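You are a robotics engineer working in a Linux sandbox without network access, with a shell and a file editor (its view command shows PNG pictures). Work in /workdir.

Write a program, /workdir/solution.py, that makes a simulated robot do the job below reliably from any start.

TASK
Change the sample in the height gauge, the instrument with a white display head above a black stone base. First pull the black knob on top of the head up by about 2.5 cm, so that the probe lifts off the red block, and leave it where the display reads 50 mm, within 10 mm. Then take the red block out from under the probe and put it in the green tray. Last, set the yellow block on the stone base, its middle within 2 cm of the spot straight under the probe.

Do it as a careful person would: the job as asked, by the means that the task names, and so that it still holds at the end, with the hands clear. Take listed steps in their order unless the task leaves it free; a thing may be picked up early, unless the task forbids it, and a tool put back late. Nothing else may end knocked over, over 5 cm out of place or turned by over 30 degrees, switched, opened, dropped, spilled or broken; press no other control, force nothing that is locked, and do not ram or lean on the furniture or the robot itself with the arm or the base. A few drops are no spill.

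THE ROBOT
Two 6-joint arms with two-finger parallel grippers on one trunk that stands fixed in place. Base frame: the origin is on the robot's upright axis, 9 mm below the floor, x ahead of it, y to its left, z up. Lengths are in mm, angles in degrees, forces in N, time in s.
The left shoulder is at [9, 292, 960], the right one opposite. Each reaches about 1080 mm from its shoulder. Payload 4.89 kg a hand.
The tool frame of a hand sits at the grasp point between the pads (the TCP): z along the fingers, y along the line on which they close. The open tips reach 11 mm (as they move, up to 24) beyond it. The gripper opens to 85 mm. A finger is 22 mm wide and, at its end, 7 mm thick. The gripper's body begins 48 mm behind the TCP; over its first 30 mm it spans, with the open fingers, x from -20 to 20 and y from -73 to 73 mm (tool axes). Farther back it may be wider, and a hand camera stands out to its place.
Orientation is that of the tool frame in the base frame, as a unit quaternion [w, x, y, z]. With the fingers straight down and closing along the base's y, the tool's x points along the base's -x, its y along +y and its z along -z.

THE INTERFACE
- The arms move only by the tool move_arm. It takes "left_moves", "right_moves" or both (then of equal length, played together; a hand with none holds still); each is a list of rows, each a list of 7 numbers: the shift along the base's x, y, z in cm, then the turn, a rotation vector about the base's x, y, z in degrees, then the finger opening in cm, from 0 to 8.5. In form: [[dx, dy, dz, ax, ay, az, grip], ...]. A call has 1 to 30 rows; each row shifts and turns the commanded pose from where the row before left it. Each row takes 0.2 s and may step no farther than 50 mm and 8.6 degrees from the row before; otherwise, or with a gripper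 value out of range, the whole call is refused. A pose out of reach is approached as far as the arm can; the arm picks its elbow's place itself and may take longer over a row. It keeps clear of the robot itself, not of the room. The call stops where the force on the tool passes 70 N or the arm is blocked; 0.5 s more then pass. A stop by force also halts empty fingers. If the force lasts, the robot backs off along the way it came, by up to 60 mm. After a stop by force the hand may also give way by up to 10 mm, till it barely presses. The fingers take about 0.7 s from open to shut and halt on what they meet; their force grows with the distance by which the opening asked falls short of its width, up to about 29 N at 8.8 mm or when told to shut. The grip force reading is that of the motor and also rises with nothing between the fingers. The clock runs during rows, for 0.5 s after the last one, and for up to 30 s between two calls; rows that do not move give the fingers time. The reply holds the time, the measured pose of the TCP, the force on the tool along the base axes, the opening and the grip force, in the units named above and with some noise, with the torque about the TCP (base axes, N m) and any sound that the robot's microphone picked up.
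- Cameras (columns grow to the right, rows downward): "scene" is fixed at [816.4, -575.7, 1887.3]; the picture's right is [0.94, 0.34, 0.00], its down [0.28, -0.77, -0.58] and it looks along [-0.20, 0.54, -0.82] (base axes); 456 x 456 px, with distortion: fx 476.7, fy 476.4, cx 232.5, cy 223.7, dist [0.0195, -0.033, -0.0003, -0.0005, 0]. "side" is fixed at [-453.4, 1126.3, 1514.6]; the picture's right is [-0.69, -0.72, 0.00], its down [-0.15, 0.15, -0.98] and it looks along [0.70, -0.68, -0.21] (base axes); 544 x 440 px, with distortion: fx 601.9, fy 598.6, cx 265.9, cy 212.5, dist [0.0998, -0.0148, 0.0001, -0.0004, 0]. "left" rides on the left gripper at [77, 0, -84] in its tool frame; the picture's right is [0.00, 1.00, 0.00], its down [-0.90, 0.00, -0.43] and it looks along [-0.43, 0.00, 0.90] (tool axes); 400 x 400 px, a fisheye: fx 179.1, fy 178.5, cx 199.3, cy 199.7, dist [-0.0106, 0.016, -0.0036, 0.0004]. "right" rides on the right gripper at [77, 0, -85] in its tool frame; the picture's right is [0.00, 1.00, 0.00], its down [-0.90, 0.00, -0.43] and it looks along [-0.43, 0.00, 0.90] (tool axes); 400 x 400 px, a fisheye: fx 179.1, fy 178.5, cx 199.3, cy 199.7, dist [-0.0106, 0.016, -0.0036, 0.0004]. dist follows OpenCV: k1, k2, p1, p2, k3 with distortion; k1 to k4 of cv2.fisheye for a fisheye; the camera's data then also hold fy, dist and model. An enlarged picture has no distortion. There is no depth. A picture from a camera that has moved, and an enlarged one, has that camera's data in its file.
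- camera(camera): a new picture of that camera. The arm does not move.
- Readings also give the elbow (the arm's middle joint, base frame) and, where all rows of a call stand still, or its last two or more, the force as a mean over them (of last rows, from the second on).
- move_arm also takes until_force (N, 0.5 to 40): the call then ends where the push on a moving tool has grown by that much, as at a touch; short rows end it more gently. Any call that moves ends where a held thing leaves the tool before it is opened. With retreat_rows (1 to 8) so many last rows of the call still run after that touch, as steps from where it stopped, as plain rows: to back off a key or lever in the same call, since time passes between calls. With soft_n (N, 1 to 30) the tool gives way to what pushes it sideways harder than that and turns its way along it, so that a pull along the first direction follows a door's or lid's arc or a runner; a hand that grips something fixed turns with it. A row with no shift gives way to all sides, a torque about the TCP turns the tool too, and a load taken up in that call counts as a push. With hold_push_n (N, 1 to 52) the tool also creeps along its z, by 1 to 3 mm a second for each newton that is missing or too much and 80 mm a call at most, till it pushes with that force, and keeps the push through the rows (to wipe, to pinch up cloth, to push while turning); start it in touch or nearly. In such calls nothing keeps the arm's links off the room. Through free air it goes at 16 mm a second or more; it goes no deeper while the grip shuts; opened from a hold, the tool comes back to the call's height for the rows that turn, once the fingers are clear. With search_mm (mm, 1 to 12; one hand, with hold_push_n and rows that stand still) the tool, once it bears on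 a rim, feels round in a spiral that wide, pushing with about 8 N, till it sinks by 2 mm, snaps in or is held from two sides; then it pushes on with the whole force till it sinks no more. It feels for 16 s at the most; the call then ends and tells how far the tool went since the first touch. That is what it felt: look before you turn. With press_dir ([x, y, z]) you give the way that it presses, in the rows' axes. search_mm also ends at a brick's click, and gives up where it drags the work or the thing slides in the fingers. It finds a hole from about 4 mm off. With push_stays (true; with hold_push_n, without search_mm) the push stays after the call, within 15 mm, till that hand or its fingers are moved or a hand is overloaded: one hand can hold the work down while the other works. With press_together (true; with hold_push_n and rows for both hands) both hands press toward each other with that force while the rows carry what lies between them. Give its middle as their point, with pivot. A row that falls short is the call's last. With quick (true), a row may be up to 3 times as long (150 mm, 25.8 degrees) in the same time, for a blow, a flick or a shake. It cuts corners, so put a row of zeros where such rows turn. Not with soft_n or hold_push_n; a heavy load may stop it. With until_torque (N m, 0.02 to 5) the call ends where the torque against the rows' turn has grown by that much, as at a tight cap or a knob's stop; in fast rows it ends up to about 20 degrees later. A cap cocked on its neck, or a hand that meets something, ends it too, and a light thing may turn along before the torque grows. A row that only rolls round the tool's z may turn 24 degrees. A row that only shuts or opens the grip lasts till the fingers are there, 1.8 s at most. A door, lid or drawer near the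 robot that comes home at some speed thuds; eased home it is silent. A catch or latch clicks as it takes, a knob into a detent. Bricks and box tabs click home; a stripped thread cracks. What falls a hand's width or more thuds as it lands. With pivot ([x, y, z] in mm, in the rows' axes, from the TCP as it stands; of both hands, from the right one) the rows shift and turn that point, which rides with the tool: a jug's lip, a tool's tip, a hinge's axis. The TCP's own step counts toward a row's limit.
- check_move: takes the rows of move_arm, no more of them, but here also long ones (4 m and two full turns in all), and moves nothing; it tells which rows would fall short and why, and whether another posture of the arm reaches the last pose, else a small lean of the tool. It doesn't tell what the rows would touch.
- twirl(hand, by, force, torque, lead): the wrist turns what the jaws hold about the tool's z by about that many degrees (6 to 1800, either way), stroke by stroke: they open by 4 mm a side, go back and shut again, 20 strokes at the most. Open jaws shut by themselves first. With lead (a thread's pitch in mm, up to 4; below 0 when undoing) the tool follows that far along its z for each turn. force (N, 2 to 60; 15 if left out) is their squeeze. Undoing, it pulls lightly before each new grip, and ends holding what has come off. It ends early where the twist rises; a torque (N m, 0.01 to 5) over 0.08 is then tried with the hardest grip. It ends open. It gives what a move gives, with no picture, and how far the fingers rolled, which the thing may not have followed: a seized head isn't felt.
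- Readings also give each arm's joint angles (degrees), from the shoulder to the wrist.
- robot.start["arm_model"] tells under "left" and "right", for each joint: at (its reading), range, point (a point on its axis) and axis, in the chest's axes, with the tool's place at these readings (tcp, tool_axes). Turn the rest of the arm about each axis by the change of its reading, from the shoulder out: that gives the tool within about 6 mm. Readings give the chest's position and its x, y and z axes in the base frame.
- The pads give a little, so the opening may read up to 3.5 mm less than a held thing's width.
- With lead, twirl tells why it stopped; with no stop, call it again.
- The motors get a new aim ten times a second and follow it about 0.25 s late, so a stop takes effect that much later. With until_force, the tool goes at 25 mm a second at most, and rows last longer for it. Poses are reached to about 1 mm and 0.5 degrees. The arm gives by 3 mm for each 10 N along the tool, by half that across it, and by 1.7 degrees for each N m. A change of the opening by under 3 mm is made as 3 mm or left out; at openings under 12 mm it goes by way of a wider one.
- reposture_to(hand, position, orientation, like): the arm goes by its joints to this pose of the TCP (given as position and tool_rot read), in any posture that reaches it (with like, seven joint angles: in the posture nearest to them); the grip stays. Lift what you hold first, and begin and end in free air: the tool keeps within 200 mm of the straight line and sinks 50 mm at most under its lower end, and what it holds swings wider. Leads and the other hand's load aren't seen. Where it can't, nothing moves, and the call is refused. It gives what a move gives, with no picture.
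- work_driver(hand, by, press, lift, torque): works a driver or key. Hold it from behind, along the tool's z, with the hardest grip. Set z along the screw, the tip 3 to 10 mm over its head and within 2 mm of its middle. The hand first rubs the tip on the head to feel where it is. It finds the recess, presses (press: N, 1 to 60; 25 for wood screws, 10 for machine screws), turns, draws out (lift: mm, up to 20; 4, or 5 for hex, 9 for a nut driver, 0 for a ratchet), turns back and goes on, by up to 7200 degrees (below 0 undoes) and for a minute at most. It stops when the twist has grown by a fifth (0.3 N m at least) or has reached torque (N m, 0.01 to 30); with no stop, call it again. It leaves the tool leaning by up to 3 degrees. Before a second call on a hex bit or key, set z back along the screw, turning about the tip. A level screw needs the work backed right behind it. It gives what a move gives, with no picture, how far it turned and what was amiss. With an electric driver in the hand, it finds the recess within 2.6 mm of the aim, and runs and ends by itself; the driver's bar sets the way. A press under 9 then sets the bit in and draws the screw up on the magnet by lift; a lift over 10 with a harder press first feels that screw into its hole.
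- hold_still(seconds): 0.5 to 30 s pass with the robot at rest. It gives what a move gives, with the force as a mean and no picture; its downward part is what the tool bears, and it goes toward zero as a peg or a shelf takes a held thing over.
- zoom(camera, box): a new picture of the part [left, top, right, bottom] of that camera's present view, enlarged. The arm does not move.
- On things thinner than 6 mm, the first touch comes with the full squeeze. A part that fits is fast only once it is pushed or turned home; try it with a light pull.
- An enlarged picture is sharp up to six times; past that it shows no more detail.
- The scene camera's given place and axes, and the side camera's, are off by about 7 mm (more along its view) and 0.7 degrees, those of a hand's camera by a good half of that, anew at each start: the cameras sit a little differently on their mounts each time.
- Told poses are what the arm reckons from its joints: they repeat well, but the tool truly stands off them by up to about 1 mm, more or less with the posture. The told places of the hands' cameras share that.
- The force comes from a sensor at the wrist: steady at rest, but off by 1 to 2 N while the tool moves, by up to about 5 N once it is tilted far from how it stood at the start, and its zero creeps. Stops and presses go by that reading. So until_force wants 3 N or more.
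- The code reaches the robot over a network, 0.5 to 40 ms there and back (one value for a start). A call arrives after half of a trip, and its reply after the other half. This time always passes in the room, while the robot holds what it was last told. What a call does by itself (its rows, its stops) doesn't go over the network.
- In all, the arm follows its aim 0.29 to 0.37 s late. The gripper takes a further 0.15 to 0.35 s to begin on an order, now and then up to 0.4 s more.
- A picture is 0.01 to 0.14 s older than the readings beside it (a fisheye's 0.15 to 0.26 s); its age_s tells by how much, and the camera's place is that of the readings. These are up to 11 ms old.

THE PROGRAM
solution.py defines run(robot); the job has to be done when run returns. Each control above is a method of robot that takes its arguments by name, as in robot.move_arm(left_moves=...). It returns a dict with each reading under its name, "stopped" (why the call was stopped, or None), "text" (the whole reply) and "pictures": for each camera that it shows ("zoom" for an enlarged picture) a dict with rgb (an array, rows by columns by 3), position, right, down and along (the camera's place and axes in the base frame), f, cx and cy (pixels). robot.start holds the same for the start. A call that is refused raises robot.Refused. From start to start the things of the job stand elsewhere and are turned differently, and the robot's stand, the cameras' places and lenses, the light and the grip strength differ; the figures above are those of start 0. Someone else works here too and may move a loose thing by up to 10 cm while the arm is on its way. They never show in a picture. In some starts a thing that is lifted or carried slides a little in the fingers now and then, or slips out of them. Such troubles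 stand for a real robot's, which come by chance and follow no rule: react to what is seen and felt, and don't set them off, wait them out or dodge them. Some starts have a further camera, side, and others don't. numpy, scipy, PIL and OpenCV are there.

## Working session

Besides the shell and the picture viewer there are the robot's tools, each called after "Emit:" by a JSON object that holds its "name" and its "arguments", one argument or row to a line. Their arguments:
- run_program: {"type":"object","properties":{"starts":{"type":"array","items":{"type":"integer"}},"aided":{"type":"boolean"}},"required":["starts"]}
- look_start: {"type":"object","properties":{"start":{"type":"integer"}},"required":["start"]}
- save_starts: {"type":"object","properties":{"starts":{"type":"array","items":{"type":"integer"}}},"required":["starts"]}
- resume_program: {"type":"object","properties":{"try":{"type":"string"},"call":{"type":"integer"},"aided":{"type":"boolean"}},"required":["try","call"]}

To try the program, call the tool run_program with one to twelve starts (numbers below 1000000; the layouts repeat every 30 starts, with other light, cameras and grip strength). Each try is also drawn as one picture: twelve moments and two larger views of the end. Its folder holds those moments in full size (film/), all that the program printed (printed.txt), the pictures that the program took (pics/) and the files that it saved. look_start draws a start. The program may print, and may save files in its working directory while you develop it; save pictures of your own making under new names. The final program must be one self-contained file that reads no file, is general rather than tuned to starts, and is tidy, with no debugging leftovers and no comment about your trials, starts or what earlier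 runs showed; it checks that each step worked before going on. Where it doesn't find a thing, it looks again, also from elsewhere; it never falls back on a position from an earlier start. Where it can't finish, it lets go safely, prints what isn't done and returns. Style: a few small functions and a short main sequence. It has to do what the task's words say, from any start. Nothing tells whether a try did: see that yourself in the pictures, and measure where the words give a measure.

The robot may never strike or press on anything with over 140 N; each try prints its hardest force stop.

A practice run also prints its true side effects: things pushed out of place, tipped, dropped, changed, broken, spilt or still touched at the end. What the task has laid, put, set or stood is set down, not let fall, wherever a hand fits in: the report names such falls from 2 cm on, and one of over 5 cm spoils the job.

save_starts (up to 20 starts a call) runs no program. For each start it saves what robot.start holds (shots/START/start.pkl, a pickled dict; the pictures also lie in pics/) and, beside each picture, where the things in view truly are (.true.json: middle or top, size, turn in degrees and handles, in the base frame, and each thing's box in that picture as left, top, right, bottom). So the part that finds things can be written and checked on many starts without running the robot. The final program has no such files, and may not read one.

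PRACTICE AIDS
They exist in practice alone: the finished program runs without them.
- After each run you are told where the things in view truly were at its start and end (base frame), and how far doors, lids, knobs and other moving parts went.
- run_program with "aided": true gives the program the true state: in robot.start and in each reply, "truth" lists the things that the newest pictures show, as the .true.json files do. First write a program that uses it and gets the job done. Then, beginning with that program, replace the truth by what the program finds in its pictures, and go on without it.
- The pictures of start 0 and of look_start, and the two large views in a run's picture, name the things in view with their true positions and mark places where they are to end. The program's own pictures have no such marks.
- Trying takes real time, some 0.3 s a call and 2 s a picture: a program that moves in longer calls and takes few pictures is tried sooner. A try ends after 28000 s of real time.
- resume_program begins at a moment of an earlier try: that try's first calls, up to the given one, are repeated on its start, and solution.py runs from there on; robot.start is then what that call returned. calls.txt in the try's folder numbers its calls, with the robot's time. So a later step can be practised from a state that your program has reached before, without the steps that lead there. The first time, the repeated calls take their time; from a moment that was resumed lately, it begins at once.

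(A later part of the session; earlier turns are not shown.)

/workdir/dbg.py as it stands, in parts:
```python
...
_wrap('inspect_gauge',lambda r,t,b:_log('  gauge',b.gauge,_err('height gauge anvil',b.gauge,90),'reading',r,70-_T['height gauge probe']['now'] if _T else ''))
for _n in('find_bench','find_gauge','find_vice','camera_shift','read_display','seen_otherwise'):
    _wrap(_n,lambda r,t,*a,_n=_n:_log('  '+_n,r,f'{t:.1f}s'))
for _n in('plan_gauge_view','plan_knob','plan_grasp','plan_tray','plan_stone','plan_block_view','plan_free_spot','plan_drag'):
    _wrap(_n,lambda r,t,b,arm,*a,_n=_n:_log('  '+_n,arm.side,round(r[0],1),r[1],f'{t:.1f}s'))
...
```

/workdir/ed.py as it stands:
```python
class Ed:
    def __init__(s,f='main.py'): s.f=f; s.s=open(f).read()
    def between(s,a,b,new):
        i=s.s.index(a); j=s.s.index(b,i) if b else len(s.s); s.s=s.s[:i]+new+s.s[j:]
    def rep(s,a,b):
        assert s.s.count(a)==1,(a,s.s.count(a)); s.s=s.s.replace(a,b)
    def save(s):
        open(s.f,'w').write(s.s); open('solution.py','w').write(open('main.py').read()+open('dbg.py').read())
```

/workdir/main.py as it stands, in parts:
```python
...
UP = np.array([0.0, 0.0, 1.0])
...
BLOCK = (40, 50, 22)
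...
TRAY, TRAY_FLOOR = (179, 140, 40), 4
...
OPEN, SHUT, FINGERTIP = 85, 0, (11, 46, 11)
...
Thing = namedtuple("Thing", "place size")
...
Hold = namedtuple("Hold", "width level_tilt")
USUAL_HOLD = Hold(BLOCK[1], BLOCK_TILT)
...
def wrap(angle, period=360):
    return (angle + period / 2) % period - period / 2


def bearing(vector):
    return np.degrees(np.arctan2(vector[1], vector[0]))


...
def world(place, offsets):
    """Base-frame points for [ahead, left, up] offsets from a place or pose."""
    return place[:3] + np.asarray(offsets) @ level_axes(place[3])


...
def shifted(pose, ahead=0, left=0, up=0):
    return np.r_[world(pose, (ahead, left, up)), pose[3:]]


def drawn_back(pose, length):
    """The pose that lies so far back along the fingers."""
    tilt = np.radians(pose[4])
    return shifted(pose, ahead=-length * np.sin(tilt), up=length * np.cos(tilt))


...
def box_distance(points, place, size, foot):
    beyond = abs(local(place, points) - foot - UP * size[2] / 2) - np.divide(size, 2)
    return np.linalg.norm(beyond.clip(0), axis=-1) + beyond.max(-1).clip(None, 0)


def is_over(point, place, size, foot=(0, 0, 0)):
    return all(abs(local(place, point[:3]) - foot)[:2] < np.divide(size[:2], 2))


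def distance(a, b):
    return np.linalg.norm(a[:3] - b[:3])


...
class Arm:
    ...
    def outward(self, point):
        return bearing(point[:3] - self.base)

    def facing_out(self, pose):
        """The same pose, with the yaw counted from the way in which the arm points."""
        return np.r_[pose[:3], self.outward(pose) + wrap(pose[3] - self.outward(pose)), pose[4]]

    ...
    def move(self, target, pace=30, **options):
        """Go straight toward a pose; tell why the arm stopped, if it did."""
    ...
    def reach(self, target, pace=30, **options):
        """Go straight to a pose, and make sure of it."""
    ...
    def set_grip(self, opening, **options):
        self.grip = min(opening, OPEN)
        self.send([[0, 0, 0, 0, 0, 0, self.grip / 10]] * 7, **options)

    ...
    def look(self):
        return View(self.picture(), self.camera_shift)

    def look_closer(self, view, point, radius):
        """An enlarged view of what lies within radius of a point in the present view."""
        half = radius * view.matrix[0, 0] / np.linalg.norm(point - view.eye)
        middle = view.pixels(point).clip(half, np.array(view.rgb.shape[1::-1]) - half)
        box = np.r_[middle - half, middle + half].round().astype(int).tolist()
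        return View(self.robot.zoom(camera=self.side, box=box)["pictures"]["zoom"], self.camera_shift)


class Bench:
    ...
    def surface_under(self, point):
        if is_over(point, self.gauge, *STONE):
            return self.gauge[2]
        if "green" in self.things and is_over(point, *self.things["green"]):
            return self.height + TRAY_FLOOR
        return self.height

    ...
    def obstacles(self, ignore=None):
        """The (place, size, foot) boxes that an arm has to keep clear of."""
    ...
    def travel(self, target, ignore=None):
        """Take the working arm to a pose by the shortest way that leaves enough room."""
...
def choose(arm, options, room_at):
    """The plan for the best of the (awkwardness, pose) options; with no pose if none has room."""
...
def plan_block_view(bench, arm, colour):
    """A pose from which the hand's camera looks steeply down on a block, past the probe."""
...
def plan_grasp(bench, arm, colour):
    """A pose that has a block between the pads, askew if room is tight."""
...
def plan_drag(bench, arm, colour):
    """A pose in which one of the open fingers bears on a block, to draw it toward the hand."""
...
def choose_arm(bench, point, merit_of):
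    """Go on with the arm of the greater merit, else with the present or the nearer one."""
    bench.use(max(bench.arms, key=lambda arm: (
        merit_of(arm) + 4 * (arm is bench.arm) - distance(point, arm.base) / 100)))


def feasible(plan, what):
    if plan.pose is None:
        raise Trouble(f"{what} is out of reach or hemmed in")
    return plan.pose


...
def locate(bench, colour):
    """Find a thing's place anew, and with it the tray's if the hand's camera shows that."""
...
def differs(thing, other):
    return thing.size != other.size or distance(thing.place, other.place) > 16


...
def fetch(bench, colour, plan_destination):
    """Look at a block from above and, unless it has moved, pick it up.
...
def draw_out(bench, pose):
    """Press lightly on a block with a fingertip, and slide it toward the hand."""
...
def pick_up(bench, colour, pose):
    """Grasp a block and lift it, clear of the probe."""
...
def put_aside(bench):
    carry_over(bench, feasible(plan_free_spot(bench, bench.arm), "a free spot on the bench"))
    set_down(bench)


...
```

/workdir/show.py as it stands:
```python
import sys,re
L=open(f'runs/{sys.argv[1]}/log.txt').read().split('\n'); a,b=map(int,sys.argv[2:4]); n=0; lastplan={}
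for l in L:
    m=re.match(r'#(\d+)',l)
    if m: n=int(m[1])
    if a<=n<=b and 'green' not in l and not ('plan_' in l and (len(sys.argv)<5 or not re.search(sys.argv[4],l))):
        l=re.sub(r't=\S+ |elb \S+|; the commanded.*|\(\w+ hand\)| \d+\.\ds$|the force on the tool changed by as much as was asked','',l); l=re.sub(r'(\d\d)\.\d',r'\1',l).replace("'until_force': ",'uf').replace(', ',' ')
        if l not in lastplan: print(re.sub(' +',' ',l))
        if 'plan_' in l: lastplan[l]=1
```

View /tmp/o.png

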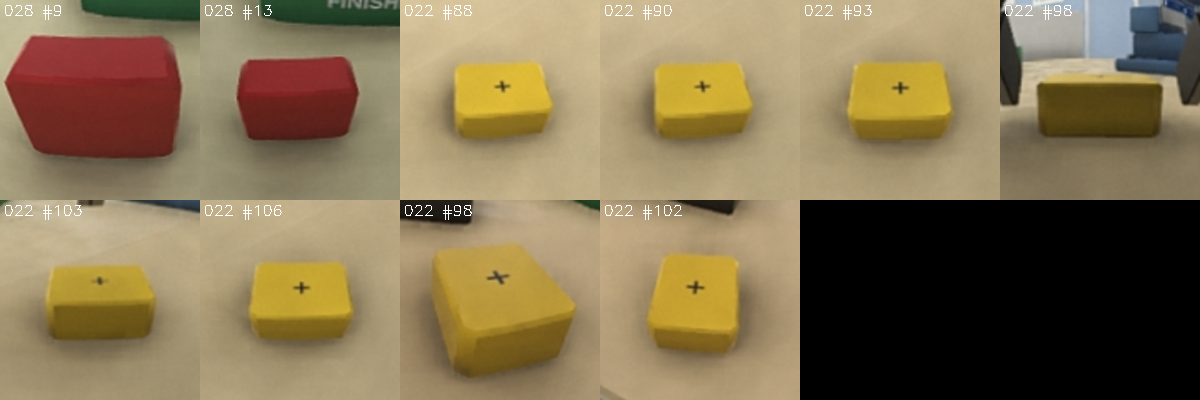

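```bash
cd /workdir && python3 - <<'E'
from ed import Ed
e=Ed()
e.rep('''    return Hold(block.size[0 if sideways else 1], pose[4] + (0 if block.size == BLOCK else 90))''','''    return Hold(block.size[0 if sideways else 1], pose[4])''')
e.rep('''    return abs(wrap(tilt - (arm.held or USUAL_HOLD).level_tilt, 180))''','''    return abs(tilt - (arm.held or USUAL_HOLD).level_tilt)''')
e.rep('''# ---------------------------------------------------------------- moving
''','''def is_printed(view, place, first, last):
    """Whether there is print on a block's face between two offsets from its place."""
    pixels = view.pixels(world(place, [list(product(*np.linspace(first, last, 16).T))]))
    red, _, blue = view.channels
    dullest, plain = np.percentile(cv2.remap(red - blue, pixels, None, cv2.INTER_LINEAR), (4, 70))
    return dullest < 0.7 * plain


def shows_top(view, colour, block):
    """Whether a block on edge, heading away from the robot, has its top toward the robot.

    The yellow top bears a cross. The label on the red front comes up when the top turns away.
    """
    place, (depth, _, height) = block
    if colour == "yellow":
        middle = np.array([-depth / 2, 0, height / 2])
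        return is_printed(view, place, middle - (0, 8, 8), middle + (0, 8, 8))
    return not is_printed(view, place, (-4, -15, height), (4, 15, height))


# ---------------------------------------------------------------- moving
''')
e.rep('''def plan_rest(''','''def plan_sweep(bench, arm, colour, sweep):
    """A pose from which the shut fingers sweep across the top of a block that stands on edge."""
    place, size = bench.things[colour]

    def option(turn, tilt):
        tips = np.r_[world(place, (0, 0, size[2] - 8)), place[3] + turn, tilt] - 0.75 * sweep
        pose = arm.facing_out(drawn_back(tips, SHUT_TIPS))
        return tilt + abs(pose[3] - arm.outward(pose)) / 30, pose
    return choose(arm, starmap(option, product(range(0, 360, 90), (0, 13, 26))),
                  lambda pose: bench.room(arm, [shifted(pose, up=30), pose, pose + sweep], SHUT, colour))


def plan_rest(''')
e.rep("OPEN, SHUT, FINGERTIP = 85, 0, (11, 46, 11)","OPEN, SHUT, FINGERTIP, SHUT_TIPS = 85, 0, (11, 46, 11), 24")
e.between('def fetch(','def draw_out(','''def fetch(bench, colour, plan_destination):
    """Look at a block from above and, unless it has moved, pick it up.

    On edge, it is only tipped back; hemmed in, it is only drawn out. If it can't go to its
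    destination as it is held, it is put aside for another attempt.
    """
    def merit_of(arm):
        onward = max(plan_destination(bench, arm).merit, -20)
        return max(plan_grasp(bench, arm, colour).merit + onward, plan_drag(bench, arm, colour).merit - 10)

    expected, name = bench.things[colour], f"the {colour} block"
    choose_arm(bench, expected.place, merit_of)
    bench.travel(feasible(plan_block_view(bench, bench.arm, colour), name))
    block = locate(bench, colour)
    on_edge = block.size != BLOCK
    if differs(block, expected) or (on_edge and tip_back(bench, colour)):
        return
    grasp, drag = plan_grasp(bench, bench.arm, colour), plan_drag(bench, bench.arm, colour)
    if drag.merit > grasp.merit:
        draw_out(bench, drag.pose)
    else:
        pick_up(bench, colour, feasible(grasp, name))
        if on_edge or plan_destination(bench, bench.arm).pose is None:
            put_aside(bench)


def tip_back(bench, colour):
    """Tip a block that stands on edge back onto its foot; tell whether there was room for that."""
    arm, (place, size), viewpoint = bench.arm, bench.things[colour], bench.arm.pose
    view = arm.look_closer(arm.look(), world(place, UP * size[2] / 2), 45)
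    away = bearing(place[:3] - view.eye)
    place = np.r_[place[:3], away + wrap(place[3] - away, 180)]
    way = 1 if shows_top(view, colour, Thing(place, size)) else -1
    landing = shifted(place, way * (size[0] + size[2]) / 2)
    sweep = np.r_[shifted(place, way * 50) - place, 0]
    pose = plan_sweep(bench, arm, colour, sweep).pose
    if pose is None or not bench.is_free(landing, ignore=colour):
        return False
    arm.set_grip(SHUT)
    bench.travel(shifted(pose, up=30))
    if arm.move(pose, until_force=5) or arm.move(pose + sweep, pace=2, until_force=5):
        arm.hindered_at.append(pose)
    else:
        bench.things[colour] = Thing(landing, BLOCK)
    arm.reach(shifted(arm.pose, up=30))
    bench.travel(viewpoint)
    return True


''')
e.rep('''    def room(self, arm''','''    def is_free(self, place, ignore):
        """Whether a block could lie at that place without touching anything but what bears it."""
        points = world(place, list(product((-28, 0, 28), (-28, 0, 28), [6])))
        return (self.surface_under(place) > place[2] - 2
                and all(box_distance(points, *box).min() > 2 for box in self.obstacles(ignore)))

    def room(self, arm''')
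e.rep('''    """Find a thing's place anew, and with it the tray's if the hand's camera shows that."""''','''    """Find a thing anew, and with it the tray if the hand's camera shows that."""''')
e.rep('''            return bench.things[colour].place
    raise''','''            return bench.things[colour]
    raise''')
e.rep('[locate(bench, colour) for colour in','[locate(bench, colour).place for colour in')
e.rep('''        if is_over(locate(bench, "red"), bench.things["green"].place, np.subtract(TRAY, 30)):
''','''        place, size = locate(bench, "red")
        if size == BLOCK and is_over(place, bench.things["green"].place, np.subtract(TRAY, 30)):
''')
e.rep('''        expected = bench.things["green"].place
''','''        expected = bench.things["green"]
''')
e.rep('''        if distance(locate(bench, "green"), expected) < 15:''','''        if not differs(locate(bench, "green"), expected):''')
e.rep('''        if distance(locate(bench, "yellow"), bench.gauge) < 10:
''','''        place, size = locate(bench, "yellow")
        if size == BLOCK and distance(place, bench.gauge) < 10:
''')
e.save()
E
sed -i "s/'read_display','seen_otherwise')/'read_display','seen_otherwise','shows_top','tip_back')/; s/'plan_free_spot','plan_drag')/'plan_free_spot','plan_drag','plan_sweep')/" dbg.py
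python3 mkres.py 024_start38 right "del bench.things['red']; persist(bench,red_into_tray)" && echo built
```

```text
built
```

Emit:
{"name": "resume_program", "arguments": {
  "try": "024_start38",
  "call": 71,
  "aided": true
}}

```text
start 38: the program crashed; ended at 456 s after 264 calls; force stops 0; side effects: sample block tipped; picture: runs/029_start38/film.png
truly, at the start (base frame, mm): height gauge probe middle [1025.0, -310.0, 1068.0], slid to 46.4 (shut 0.0, open 70.0); test block middle [1025.0, -310.0, 901.0], turned -134.0 degrees; finished parts tray middle [997.0, -618.0, 875.0], turned -138.0 degrees; marked drilling block middle [785.0, -413.0, 866.0], turned -66.0 degrees; height gauge anvil top [1025.0, -310.0, 890.0], turned -134.0 degrees; bench vice handle middle [479.0, -565.0, 899.0], turned to 0.0 degrees (shut 0.0, open 360.0); bench vice jaw middle [588.0, -671.0, 936.0], slid to 0.0 (shut 0.0, open 45.0)
truly, at the end (base frame, mm): height gauge probe middle [1025.0, -310.0, 1093.0], slid to 21.8 (shut 0.0, open 70.0); test block middle [990.0, -522.0, 875.0], turned -141.0 degrees; finished parts tray middle [999.0, -620.0, 875.0], turned -139.0 degrees; marked drilling block middle [785.0, -413.0, 866.0], turned -66.0 degrees; height gauge anvil top [1025.0, -310.0, 890.0], turned -134.0 degrees; height gauge zero button middle [1005.0, -291.0, 1051.0], slid to -0.0 (shut 0.0, open 3.0); height gauge middle [1040.0, -324.0, 992.0], turned -134.0 degrees; test bars drawer middle [1083.0, -261.0, 717.0], slid to 0.0 (shut 0.0, open 340.0); bench vice jaw middle [588.0, -671.0, 936.0], slid to 0.0 (shut 0.0, open 45.0)
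truly, parts that move: height gauge probe slides from 0 (shut) to 70 (open) mm: 46.4 at the start, 21.8 to 46.4 on the way, 21.8 at the end; bench vice handle turns from 0 (shut) to 360 (open) degrees: 0 at the start, 0 to 0 on the way, 0 at the end; bench vice jaw slides from 0 (shut) to 45 (open) mm: 0 at the start, 0 to 0 on the way, 0 at the end; height gauge zero button slides from 0 (shut) to 3 (open) mm: -0 at the start, -0 to -0 on the way, -0 at the end; test bars drawer slides from 0 (shut) to 340 (open) mm: 0 at the start, 0 to 0 on the way, 0 at the end; nozzles drawer slides from 0 (shut) to 340 (open) mm: 0 at the start, 0 to 0 on the way, 0 at the end
Trying again: the red block doesn't lie as it seemed to
Traceback (most recent call last):
  File "solution.py", line 1188, in run
    try: _run(_Spy(robot))
         ~~~~^^^^^^^^^^^^^
  File "solution.py", line 1201, in _resume
    del bench.things['red']; persist(bench,red_into_tray)
                             ~~~~~~~^^^^^^^^^^^^^^^^^^^^^
  File "solution.py", line 1111, in persist
    raise Trouble("it didn't come right after many attempts")
<run_path>.Trouble: it didn't come right after many attempts
```

```bash
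cd /workdir && python3 show.py $(ls runs | tail -1) 10 200 "sweep|free" | grep -v "camera" | head -60
```

```text
 spot red True [ 958 -496 855. -42] (22 50 40) ERR [-2.2 2.5 0. 0.9]
#12 right 3r [973 -510 984] F [-0.9 -0.3 -0.1] o 72 
 spot red True [ 960 -497 855. -42] (22 50 40) ERR [-0.9 1.4 0. 0.5]
#17 zoom right
 shows_top False
 plan_sweep right -24 [ 983 -519 910 -42 13. ]
#18 right 7r [973 -510 984] F [-0.4 0.0 0.0] o 0.0 
#19 right 7r [984 -519 940] F [-0.2 -0.3 0.5] o 0.0 
#20 right 2r {uf5} [984 -519 916] F [-1.3 -0.9 1.7] o 0.0 stopped in row 2 : 
#21 right 2r [983 -518 945] F [0.1 -0.6 0.0] o 0.0 
#22 right 7r [973 -510 984] F [0.0 -0.3 -0.4] o 0.0 
 tip_back True
 spot red True [ 959 -497 855. -42] (22 50 40) ERR [-1.1 1.6 0. 0.4]
#25 right 1r [975 -511 985] F [-0.5 -0.3 -0.5] o 0.0 
 spot red True [ 959 -497 855. 137] (22 50 40) ERR [-1.1 1.4 0. 0.2]
#30 zoom right
 shows_top False
 plan_sweep right -40 [ 983 -519 910 -42 13. ]
#31 right 7r [975 -511 985] F [-0.3 0.0 -0.4] o 0.0 
#32 right 7r [983 -519 941] F [-0.3 -0.2 0.1] o 0.0 
#33 right 2r {uf5} [983 -518 916] F [-0.7 0.1 1.1] o 0.0 stopped in row 2 : 
#34 right 2r [982 -518 945] F [-0.4 -0.7 -0.3] o 0.0 
#35 right 7r [975 -511 986] F [-0.4 -0.7 -0.5] o 0.0 
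 tip_back True
 spot red True [ 959 -497 855. -42] (22 50 40) ERR [-1.1 1.5 0. 0.1]
#38 right 1r [974 -511 985] F [0.3 -0.5 0.1] o 0.0 
 spot red True [ 960. -497 855. -42] (22 50 40) ERR [-1. 1.6 0. 0.4]
#43 zoom right
 shows_top False
 plan_sweep right -52 [ 979 -515 908 -42 26. ]
#44 right 7r [974 -511 985] F [0.0 -0.2 0.1] o 0.0 
#45 right 4r [980 -514 939] F [-0.1 -0.8 0.6] o 0.0 
#46 right 2r {uf5} [980 -516 912] F [-0.3 -0.4 1.3] o 0.0 stopped in row 2 : 
 ~ fini [997 -619 875] -138 [855 895]
#47 right 2r [980 -516 942] F [-0.2 -0.1 -0.5] o 0.0 
#48 right 4r [973 -511 986] F [-0.3 -0.7 -0.2] o 0.0 
 tip_back True
 spot red True [ 960. -497 855. -42] (22 50 40) ERR [-1. 1.3 0. 0.3]
#51 right 2r [938 -477 1033] F [-0.3 -0.9 -0.6] o 0.0 
 spot red True [ 959 -497 855. -43] (22 50 40) ERR [-1.2 1.9 0. -0.8]
#56 zoom right
 shows_top False
 plan_sweep right -54 [ 983 -526 910 46 13. ]
#57 right 7r [938 -477 1034] F [0.0 -0.7 -0.6] o 0.0 
#58 right 19r [984 -526 940] F [-0.6 0.2 0.7] o 0.0 
#59 right 2r {uf5} [983 -527 913] F [0.1 -0.6 1.2] o 0.0 stopped in row 2 : 
 ~ fini [997 -618 875] -138 [855 895]
#60 right 2r [982 -527 942] F [-0.7 0.5 0.3] o 0.0 
#61 right 19r [939 -478 1035] F [-0.3 -0.9 -0.8] o 0.0 
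 tip_back True
 spot red True [ 959 -497 855. -43] (22 50 40) ERR [-1.2 1.7 0. -0.2]
#64 right 1r [938 -477 1034] F [-0.3 -0.2 -0.1] o 0.0 
#65 right 1r [937 -477 1035] F [-0.7 -0.4 -0.1] o 0.0 
 spot red True [ 959 -496 855. 136] (22 50 40) ERR [-1.4 2.1 0. -0.5]
#70 zoom right
 shows_top False
 plan_sweep right -65 [ 982 -519. 910 -43 13. ]
#71 right 7r [937 -477 1035] F [-0.5 -0.2 0.3] o 0.0 
#72 right 7r [983 -518 939] F [-0.9 0.4 0.6] o 0.0 
#73 right 1r {uf5} [983 -519 916] F [-0.1 -0.1 1.2] o 0.0 stopped in row 1 : 
```

```bash
cd /workdir && wc -l main.py dbg.py && sed -n 1,420p main.py
```

```text
 1138 main.py
   51 dbg.py
 1189 total
"""Change the sample in the height gauge.

Lengths are in mm and angles in degrees, in the robot's base frame.
A place is [x, y, z, yaw]: the middle of a thing's foot and its heading. The gauge's place is
the spot on the stone under the probe, heading from the display toward the column.
A pose is [x, y, z, yaw, tilt]: a hand's TCP, its fingers tilted from straight down toward yaw.
"""
from collections import namedtuple
from functools import lru_cache
from itertools import chain, combinations, islice, product, starmap

import cv2
import numpy as np
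from scipy.ndimage import binary_fill_holes
from scipy.optimize import least_squares
from scipy.spatial.transform import Rotation

UP = np.array([0.0, 0.0, 1.0])
WANTED_READING = 50

# Sizes and offsets are [ahead, left, up]; a shape is a list of (size, offset of the foot) boxes.
BLOCK = (40, 50, 22)
STANCES = [BLOCK, (22, 50, 40), (22, 40, 50)]
TRAY, TRAY_FLOOR = (179, 140, 40), 4
TRAY_WALLS = [((179, 5, 40), (0, 67.5, 0)), ((179, 5, 40), (0, -67.5, 0)),
              ((5, 140, 40), (87, 0, 0)), ((5, 140, 40), (-87, 0, 0))]
STONE_HEIGHT = 35
STONE = ((180, 150, STONE_HEIGHT), (20, 0, -STONE_HEIGHT))
HEAD, BUTTON = ((126, 60, 65), (37, 0, 140)), ((8, 16, 16), (-30, 0, 153))
COLUMN = ((26, 26, 240), (82, 0, 0))
PROBE, KNOB = ((8, 8, 200), (0, 0, 48)), ((26, 26, 50), (0, 0, 230))
KNOB_OVER_TIP, KNOB_WIDTH = 218, 25
BENCH_TOP = ((700, 3000, 40), (150, 0, -STONE_HEIGHT - 40))
NEXT_STATION, UPSTAND = ((300, 330, 500), (40, 435, -35)), ((200, 3000, 200), (540, 0, -35))
VICE = [((170, 150, 15), (0, 0, 0)), ((140, 100, 102), (15, 0, 0)), ((20, 50, 88), (-88, 0, 0))]
VICE_CRANK = ((115, 30, 90), (-120, 0, 0)), ((110, 30, 30), (-215, 0, 0))

# The display's middle, its digits' (offset to the left, weight), and the glyphs 0 to 9.
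DISPLAY = np.array([-26.0, 0.0, 183.0])
DIGIT_PLACES = ((17.6, 10), (12.9, 1), (5.9, 0.1))
DIGITS = (
    "146640 499973 476445 464345 454346 564346 565445 588864 378961",
    "024530 488851 467851 125751 015751 015751 115751 357874 689997",
    "267652 689985 543576 002686 025774 268741 577300 787654 899996",
    "268863 799997 443477 013686 038984 013687 432377 898897 479984",
    "002453 025886 137886 257785 455675 664686 899998 445787 001475",
    "356664 689885 653100 688753 789997 222477 110377 776787 479985",
    "036762 389986 475222 576652 799986 675357 674257 588787 268984",
    "467765 689998 112465 002564 014762 125741 246631 356520 356420",
    "057750 388874 355334 277653 179972 366444 453125 477665 168871",
    "145530 699974 675565 664356 687677 488987 112466 566665 589962",
)

# The arm, and the poses in which it works.
UPPER_ARM, FOREARM, WRIST_OFFSET, WRIST_LINK, HAND_LENGTH = 425, 392, 134, 100, 242
SHORTEST_SPAN, LONGEST_SPAN = 168, 815
OPEN, SHUT, FINGERTIP, SHUT_TIPS = 85, 0, (11, 46, 11), 24
VIEW_TILT, KNOB_TILT, BLOCK_TILT, BLOCK_TILTS = 44, 60, 46, (58, 52, 46, 40, 33, 26, 13, 0)
GRASP_HEIGHT, CARRY_HEIGHT, DROOP, HOVER, DRAG, FINGER_PLAY = 27, 54, 10, 8, 40, 22
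AMPLE_ROOM = 16

Thing = namedtuple("Thing", "place size")
Plan = namedtuple("Plan", "merit pose")
Hold = namedtuple("Hold", "width level_tilt")
USUAL_HOLD = Hold(BLOCK[1], BLOCK_TILT)


class Trouble(Exception):
    """A step didn't work."""


# ---------------------------------------------------------------- geometry

def unit(vectors):
    return vectors / np.linalg.norm(vectors, axis=-1, keepdims=True)


def wrap(angle, period=360):
    return (angle + period / 2) % period - period / 2


def bearing(vector):
    return np.degrees(np.arctan2(vector[1], vector[0]))


def level_axes(yaw):
    c, s = np.cos(np.radians(yaw)), np.sin(np.radians(yaw))
    return np.array([[c, s, 0], [-s, c, 0], [0, 0, 1]])


def world(place, offsets):
    """Base-frame points for [ahead, left, up] offsets from a place or pose."""
    return place[:3] + np.asarray(offsets) @ level_axes(place[3])


def local(place, points):
    return (points - place[:3]) @ level_axes(place[3]).T


def shifted(pose, ahead=0, left=0, up=0):
    return np.r_[world(pose, (ahead, left, up)), pose[3:]]


def drawn_back(pose, length):
    """The pose that lies so far back along the fingers."""
    tilt = np.radians(pose[4])
    return shifted(pose, ahead=-length * np.sin(tilt), up=length * np.cos(tilt))


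def attitudes(poses):
    return Rotation.from_euler("ZY", np.c_[poses[:, 3], 180 - poses[:, 4]], degrees=True)


def steps(waypoints, pace):
    """Poses along the waypoints, at most pace mm and 5 degrees apart, without the first."""
    counts = [max(np.linalg.norm((b - a)[:3]) / pace, np.linalg.norm((b - a)[3:]) / 5)
              for a, b in zip(waypoints, waypoints[1:])]
    return np.concatenate([np.linspace(a, b, int(count) + 2)[1:]
                           for a, b, count in zip(waypoints, waypoints[1:], counts)])


def corners_of(size, foot=(0, 0, 0), chamfer=1):
    """Corners of an upright box whose vertical edges are cut off."""
    a, b = size[0] / 2, size[1] / 2
    return np.array([[i * x, j * y, z] for x, y in ((a - chamfer, b), (a, b - chamfer))
                     for i, j, z in product((-1, 1), (-1, 1), (0, size[2]))]) + foot


def box_distance(points, place, size, foot):
    beyond = abs(local(place, points) - foot - UP * size[2] / 2) - np.divide(size, 2)
    return np.linalg.norm(beyond.clip(0), axis=-1) + beyond.max(-1).clip(None, 0)


def is_over(point, place, size, foot=(0, 0, 0)):
    return all(abs(local(place, point[:3]) - foot)[:2] < np.divide(size[:2], 2))


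def distance(a, b):
    return np.linalg.norm(a[:3] - b[:3])


# ---------------------------------------------------------------- seeing

class View:
    """A picture with its camera; shift corrects the camera's place along its own axes."""

    def __init__(self, picture, shift=(0, 0, 0)):
        self.rgb = picture["rgb"].astype(np.float32)
        self.channels = cv2.split(cv2.GaussianBlur(self.rgb, (0, 0), 0.6))
        self.axes = np.array([picture[key] for key in ("right", "down", "along")])
        self.eye = picture["position"] + np.asarray(shift) @ self.axes
        self.lens = cv2.fisheye if picture.get("model") == "fisheye" else cv2
        self.dist = np.array(picture.get("dist", np.zeros(4)), float)
        self.matrix = np.array([[picture["f"], 0, picture["cx"]],
                                [0, picture.get("fy", picture["f"]), picture["cy"]], [0, 0, 1]])

    def pixels(self, points):
        seen = ((points - self.eye) @ self.axes.T).reshape(-1, 1, 3)
        pixels, _ = self.lens.projectPoints(seen, np.zeros(3), np.zeros(3), self.matrix, self.dist)
        return pixels.reshape(*points.shape[:-1], 2).astype(np.float32)

    def rays(self, pixels):
        flat = self.lens.undistortPoints(pixels.reshape(-1, 1, 2), self.matrix, self.dist)[:, 0]
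        return unit(np.c_[flat, np.ones(len(flat))] @ self.axes)

    def brightness(self, pixels):
        return cv2.remap(self.rgb[..., 1], pixels, None, cv2.INTER_LINEAR)


class Outline:
    """A convex silhouette: how far it extends in each direction round its line of sight."""

    def __init__(self, view, rays):
        self.eye, self.aim = view.eye, unit(rays.min(0) + rays.max(0))
        across = unit(np.cross(self.aim, view.axes[1]))
        angles = np.radians(np.arange(0, 360, 6))[:, None]
        self.fan = np.cos(angles) * across + np.sin(angles) * np.cross(self.aim, across)
        self.extents = self.extents_of(rays)
        self.bleed = 1.5 / view.matrix[0, 0]

    def extents_of(self, rays):
        return (rays / (rays @ self.aim)[:, None] @ self.fan.T).max(0)

    def misfit(self, corners):
        """By how many mm a shape's silhouette differs, apart from an even bleed of colour."""
        rays = corners - self.eye
        excess = self.extents_of(rays) - self.extents
        bleed = np.median(excess.reshape(2, -1).mean(0)).clip(-self.bleed, self.bleed)
        return (excess - bleed) * np.linalg.norm(rays.mean(0))

    def at_height(self, z):
        return self.eye + self.aim * (z - self.eye[2]) / min(self.aim[2], -1e-3)


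def trimmed_hull(patch, trim):
    """The convex hull of a patch, without offshoots thinner than that share of it."""
    patch = np.pad(binary_fill_holes(patch), 1).astype(np.uint8)
    depth = cv2.distanceTransform(patch, cv2.DIST_L2, 5)
    thin = trim * depth.max()
    patch[cv2.distanceTransform(np.uint8(depth < thin), cv2.DIST_L2, 5) > 1.4 * thin] = 0
    return cv2.convexHull(cv2.findNonZero(patch)) - 1


def outlines(view, score, trim, core=0):
    """The outlines of the largest patches where score is above 0, and in part above core."""
    score = cv2.resize(score, None, fx=3, fy=3)
    mask = cv2.morphologyEx(np.uint8(score > 0), cv2.MORPH_OPEN, np.ones((7, 7), np.uint8))
    _, labels, stats, _ = cv2.connectedComponentsWithStats(mask)
    areas, cores = stats[:, 4], np.bincount(labels[score > core], minlength=len(stats))
    for label in 1 + np.argsort(-areas[1:])[:12]:
        x, y, width, height, area = stats[label]
        if area > 400 and cores[label] > area / 8:
            hull = trimmed_hull(labels[y:y + height, x:x + width] == label, trim) + (x, y)
            yield Outline(view, view.rays((hull - 1) / 3))


def coloured(view, colour, shaded=False):
    """The outlines of the patches of that colour, with more or less of what glare has paled."""
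    r, g, b = view.channels
    excess, levels = {"red": (r - np.maximum(g, b) - abs(g - b), (0.42, 0.2, 0.08)),
                      "yellow": (np.minimum(r, g) - b - abs(r - g) / 2, (0.42, 0.32, 0.24, 0.1)),
                      "green": (g - np.maximum(r, b), (0.15, 0.08)),
                      "blue": (np.minimum(b - r, 5 * (b - g)), (0.12, 0.04, -0.03))}[colour]
    strength = excess / (np.max([r, g, b], 0) + 10)
    trim = {"blue": 0, "green": 0.15}.get(colour, 0.35)  # cuts off reflections
    core = levels[1 if shaded else 0]
    return [seen for level in levels for seen in outlines(view, strength - level, trim, core - level)]


def stony(view, bounds):
    """The outlines of the largest dark patch and the largest grey patch within those points."""
    region = np.zeros(view.rgb.shape[:2], np.uint8)
    cv2.fillConvexPoly(region, cv2.convexHull(view.pixels(bounds)).astype(np.int32), 1)
    r, g, b = view.channels
    for level in (r + g + b, np.maximum(r, g) - b) if region.any() else ():
        limit = np.percentile(level[region > 0], [10, 90]).mean()
        yield from islice(outlines(view, np.where(region, limit - level, -10), trim=0.25), 1)


def fit(parts, guess, free_height=False):
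    """(misfit, place) for the place at which all (corners, outline) pairs agree best."""
    free = np.eye(4)[[0, 1, 2, 3] if free_height else [0, 1, 3]]

    def misfits(change):
        place = guess + change @ free
        return np.concatenate([seen.misfit(world(place, corners)) for corners, seen in parts])

    best = least_squares(misfits, np.zeros(len(free)), loss="cauchy", f_scale=1.5, ftol=1e-4)
    return abs(best.fun).mean(), guess + best.x @ free


def sightings(view, colour, corners, heights):
    """Yield (misfit, place, outline) for each patch that could be that shape at such a height."""
    size = np.ptp(corners, axis=0)
    for seen, z in product(coloured(view, colour), heights):
        middle = seen.at_height(z + size[2] / 2)
        width = 2 * seen.extents.mean() * (middle - seen.eye) @ seen.aim
        if 0.5 < width / size.max() < 1.6 and seen.aim[2] < -0.28 and np.hypot(*middle[:2]) < 1500:
            yield *best_of(fit([(corners, seen)], np.r_[middle[:2], z, bearing(middle) + turn])
                           for turn in (-60, -20, 20, 60, 90)), seen


def best_of(fits, worst=np.inf):
    """The (misfit, ...) entry with the smallest misfit, or None if none is under worst."""
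    return min((each for each in fits if each[0] < worst), key=lambda each: each[0], default=None)


def doubt(size, likely_size):
    """How much better a block's stance has to fit if it isn't the likely one."""
    return 0 if size == likely_size else 0.3 if size == BLOCK else 0.9


def crossings(views, colour, corners):
    """Yield the heights at which two views' lines of sight to a thing cross."""
    found = [best_of(sightings(view, colour, corners, range(600, 1100, 70)), 4) for view in views]
    for (_, place, a), (_, _, b) in combinations(filter(None, found), 2):
        misfit, place = fit([(corners, a), (corners, b)], place, free_height=True)
        if misfit < 8 and a.aim @ b.aim < 0.97:
            yield place[2]


def find_bench(views):
    """The bench's height, if the things on it agree about that, or None."""
    heights = np.array([*crossings(views, "green", corners_of(TRAY, chamfer=10)),
                        *crossings(views, "yellow", corners_of(BLOCK, chamfer=4)),
                        *crossings(views, "red", corners_of(BLOCK, STONE_HEIGHT * UP, chamfer=4))])
    agreeing = max((heights[abs(heights - each) < 25] for each in heights), key=len, default=[])
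    return np.median(agreeing) if len(agreeing) > 1 else None


def find_gauge(views, bench):
    """The gauge's rough place, from the red block and the stone round it, or None."""
    block, stone = corners_of(BLOCK, chamfer=4), corners_of(*STONE)
    surroundings = corners_of((280, 280, STONE_HEIGHT), chamfer=80)
    best = best_of([fit([(block, red), (stone, grey)], np.r_[place[:3], bearing(place) + turn])
                    for view in views
                    for _, place, red in sightings(view, "red", block, [bench + STONE_HEIGHT])
                    for grey in stony(view, place[:3] - surroundings)
                    for turn in (-60, -20, 20, 60)], 8)


def find_vice(views, gauge):
    """The vice's place, or None. It faces the bench's front, as the gauge does."""
    corners = np.concatenate([corners_of(*box) for box in VICE])
    best = best_of([fit([(corners, seen)], np.r_[place[:3], gauge[3]]) for view in views
                    for _, place, seen in sightings(view, "blue", corners, [gauge[2] - STONE_HEIGHT])], 7)


def camera_shift(view, pose):
    """How far a hand's camera sits off its told place, from the dark edges of the open pads."""
    edges = [(np.linspace(a, b, 6), np.array(outward)) for a, b, outward in (
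        ((-9, 42.5, 11), (9, 42.5, 11), (0, 0, 2.5)),
        ((-11, 42.5, -20), (-11, 42.5, 8), (-2.5, 0, 0)),
        ((11, 43.5, 11), (11, 48.5, 11), (0, 0, 2)),
        ((11, 50, -6), (11, 50, 9), (0, 1.2, 0)))]
    shift = np.zeros(3)
    for step, count, band in ((1.5, 13, 1), (0.4, 4, 0.7)):
        shifts = shift + step * np.array(list(product(range(-count, count + 1), repeat=3)))
        contrast = 0
        for side in (-band, band):
            points = np.concatenate([(line + side * outward) * (1, mirror, 1)
                                     for line, outward in edges for mirror in (1, -1)])
            points = pose[:3] + attitudes(pose[None])[0].apply(points)
            pixels = view.pixels(points - (shifts @ view.axes)[:, None])
            contrast += side * (view.brightness(pixels) ** 3).sum(1)
        shift = shifts[contrast.argmax()]
    return shift


def head_front(view, middle, yaw, half_width, half_height, step):
    """(picture, its points): a piece of the head's front face, as if seen square on."""
    left, up = np.meshgrid(np.arange(half_width - step / 2, -half_width, -step),
                           np.arange(half_height - step / 2, -half_height, -step))
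    grid = middle + np.dstack([0 * up, left, up]) @ level_axes(yaw)
    return view.brightness(view.pixels(grid)), grid


def find_display(view, gauge):
    """The middle of the dark display window, near where the gauge's place puts it, or None."""
    face, grid = head_front(view, world(gauge, DISPLAY), gauge[3], 50, 40, 0.25)
    window = np.pad(np.zeros((88, 208), np.float32), 12, constant_values=1)
    match = cv2.matchTemplate(np.sqrt(face), window, cv2.TM_CCOEFF_NORMED)
    _, likeness, _, (column, row) = cv2.minMaxLoc(match)
    if likeness < 0.55:
        return None
    return grid[row + window.shape[0] // 2, column + window.shape[1] // 2]


def read_display(view, window, yaw):
    """The number on the display, to a tenth, or None if its digits aren't clear."""
    glyphs = [np.float32([list(map(int, row)) for row in glyph.split()]) for glyph in DIGITS]
    number = 0
    for left, weight in DIGIT_PLACES:
        offsets = list(product([-1.7], left + np.linspace(-0.8, 0.8, 9), np.linspace(0, 1, 4)))
        cells = [head_front(view, middle, yaw, 2.1, 3.15, 0.7)[0]
                 for middle in world(np.r_[window, yaw], offsets)]
        likeness = [max(cv2.matchTemplate(cell, glyph, cv2.TM_CCOEFF_NORMED).item()
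                        for cell in cells) for glyph in glyphs]
        if max(likeness) < 0.7:
            return None
        number += weight * np.argmax(likeness)
    return number


def is_printed(view, place, first, last):
    """Whether there is print on a block's face between two offsets from its place."""
    pixels = view.pixels(world(place, [list(product(*np.linspace(first, last, 16).T))]))
    red, _, blue = view.channels
    dullest, plain = np.percentile(cv2.remap(red - blue, pixels, None, cv2.INTER_LINEAR), (4, 70))
    return dullest < 0.7 * plain


def shows_top(view, colour, block):
    """Whether a block on edge, heading away from the robot, has its top toward the robot.

    The yellow top bears a cross. The label on the red front comes up when the top turns away.
    """
    place, (depth, _, height) = block
    if colour == "yellow":
        middle = np.array([-depth / 2, 0, height / 2])
        return is_printed(view, place, middle - (0, 8, 8), middle + (0, 8, 8))
    return not is_printed(view, place, (-4, -15, height), (4, 15, height))


# ---------------------------------------------------------------- moving

@lru_cache
def hand_spheres(opening):
    """Rows of (x, y, z, radius) in the tool frame that fill the hand, without its very tips."""
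    y = opening / 2 + 8
    z = np.sqrt(57 ** 2 - (y - 13) ** 2) - 77
    finger = [(0, y - 5, z + 29, 8), (0, y - 3, z + 15, 11), (0, y + 11, z - 6, 14),
              (0, y / 2 + 34, z - 28, 14), (0, 52, z - 48, 16), (0, 18, -85, 22),
              *np.linspace([(13, y, z, 7), (-13, y, z, 7)],
                           [(13, 13, -77, 7), (-13, 13, -77, 7)], 7)[:5].reshape(-1, 4)]
    camera = [(81, 0, -93, 17), (55, 0, -105, 15), (-37, 0, -92, 20), (-37, 0, -107, 20)]
    body = [(0, 0, -back, 39) for back in range(115, 270, 25)]
    return np.r_[finger, np.multiply(finger, (1, -1, 1, 1)), camera, body]


class Arm:
    """One arm with its gripper and camera."""

    def __init__(self, robot, side):
        self.robot, self.side, self.reply = robot, side, robot.start
        self.base = np.add(robot.start["arm_model"][side]["point"][0], robot.start["chest position"])
        self.offset = WRIST_OFFSET if side == "right" else -WRIST_OFFSET
        self.home = self.pose
        self.grip = OPEN
        self.held = None
        self.hindered_at = []
        self.camera_shift = np.zeros(3)

    @property
    def pose(self):
        _, y, z = Rotation.from_quat(np.roll(self.reply[self.side + "_tool_rot"], -1)).apply(np.eye(3))
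        at, yaw = self.reply[self.side + "_position"], bearing(y) - 90
        return self.facing_out(np.r_[at, yaw, bearing([-z[2], z @ level_axes(yaw)[0]])])
```

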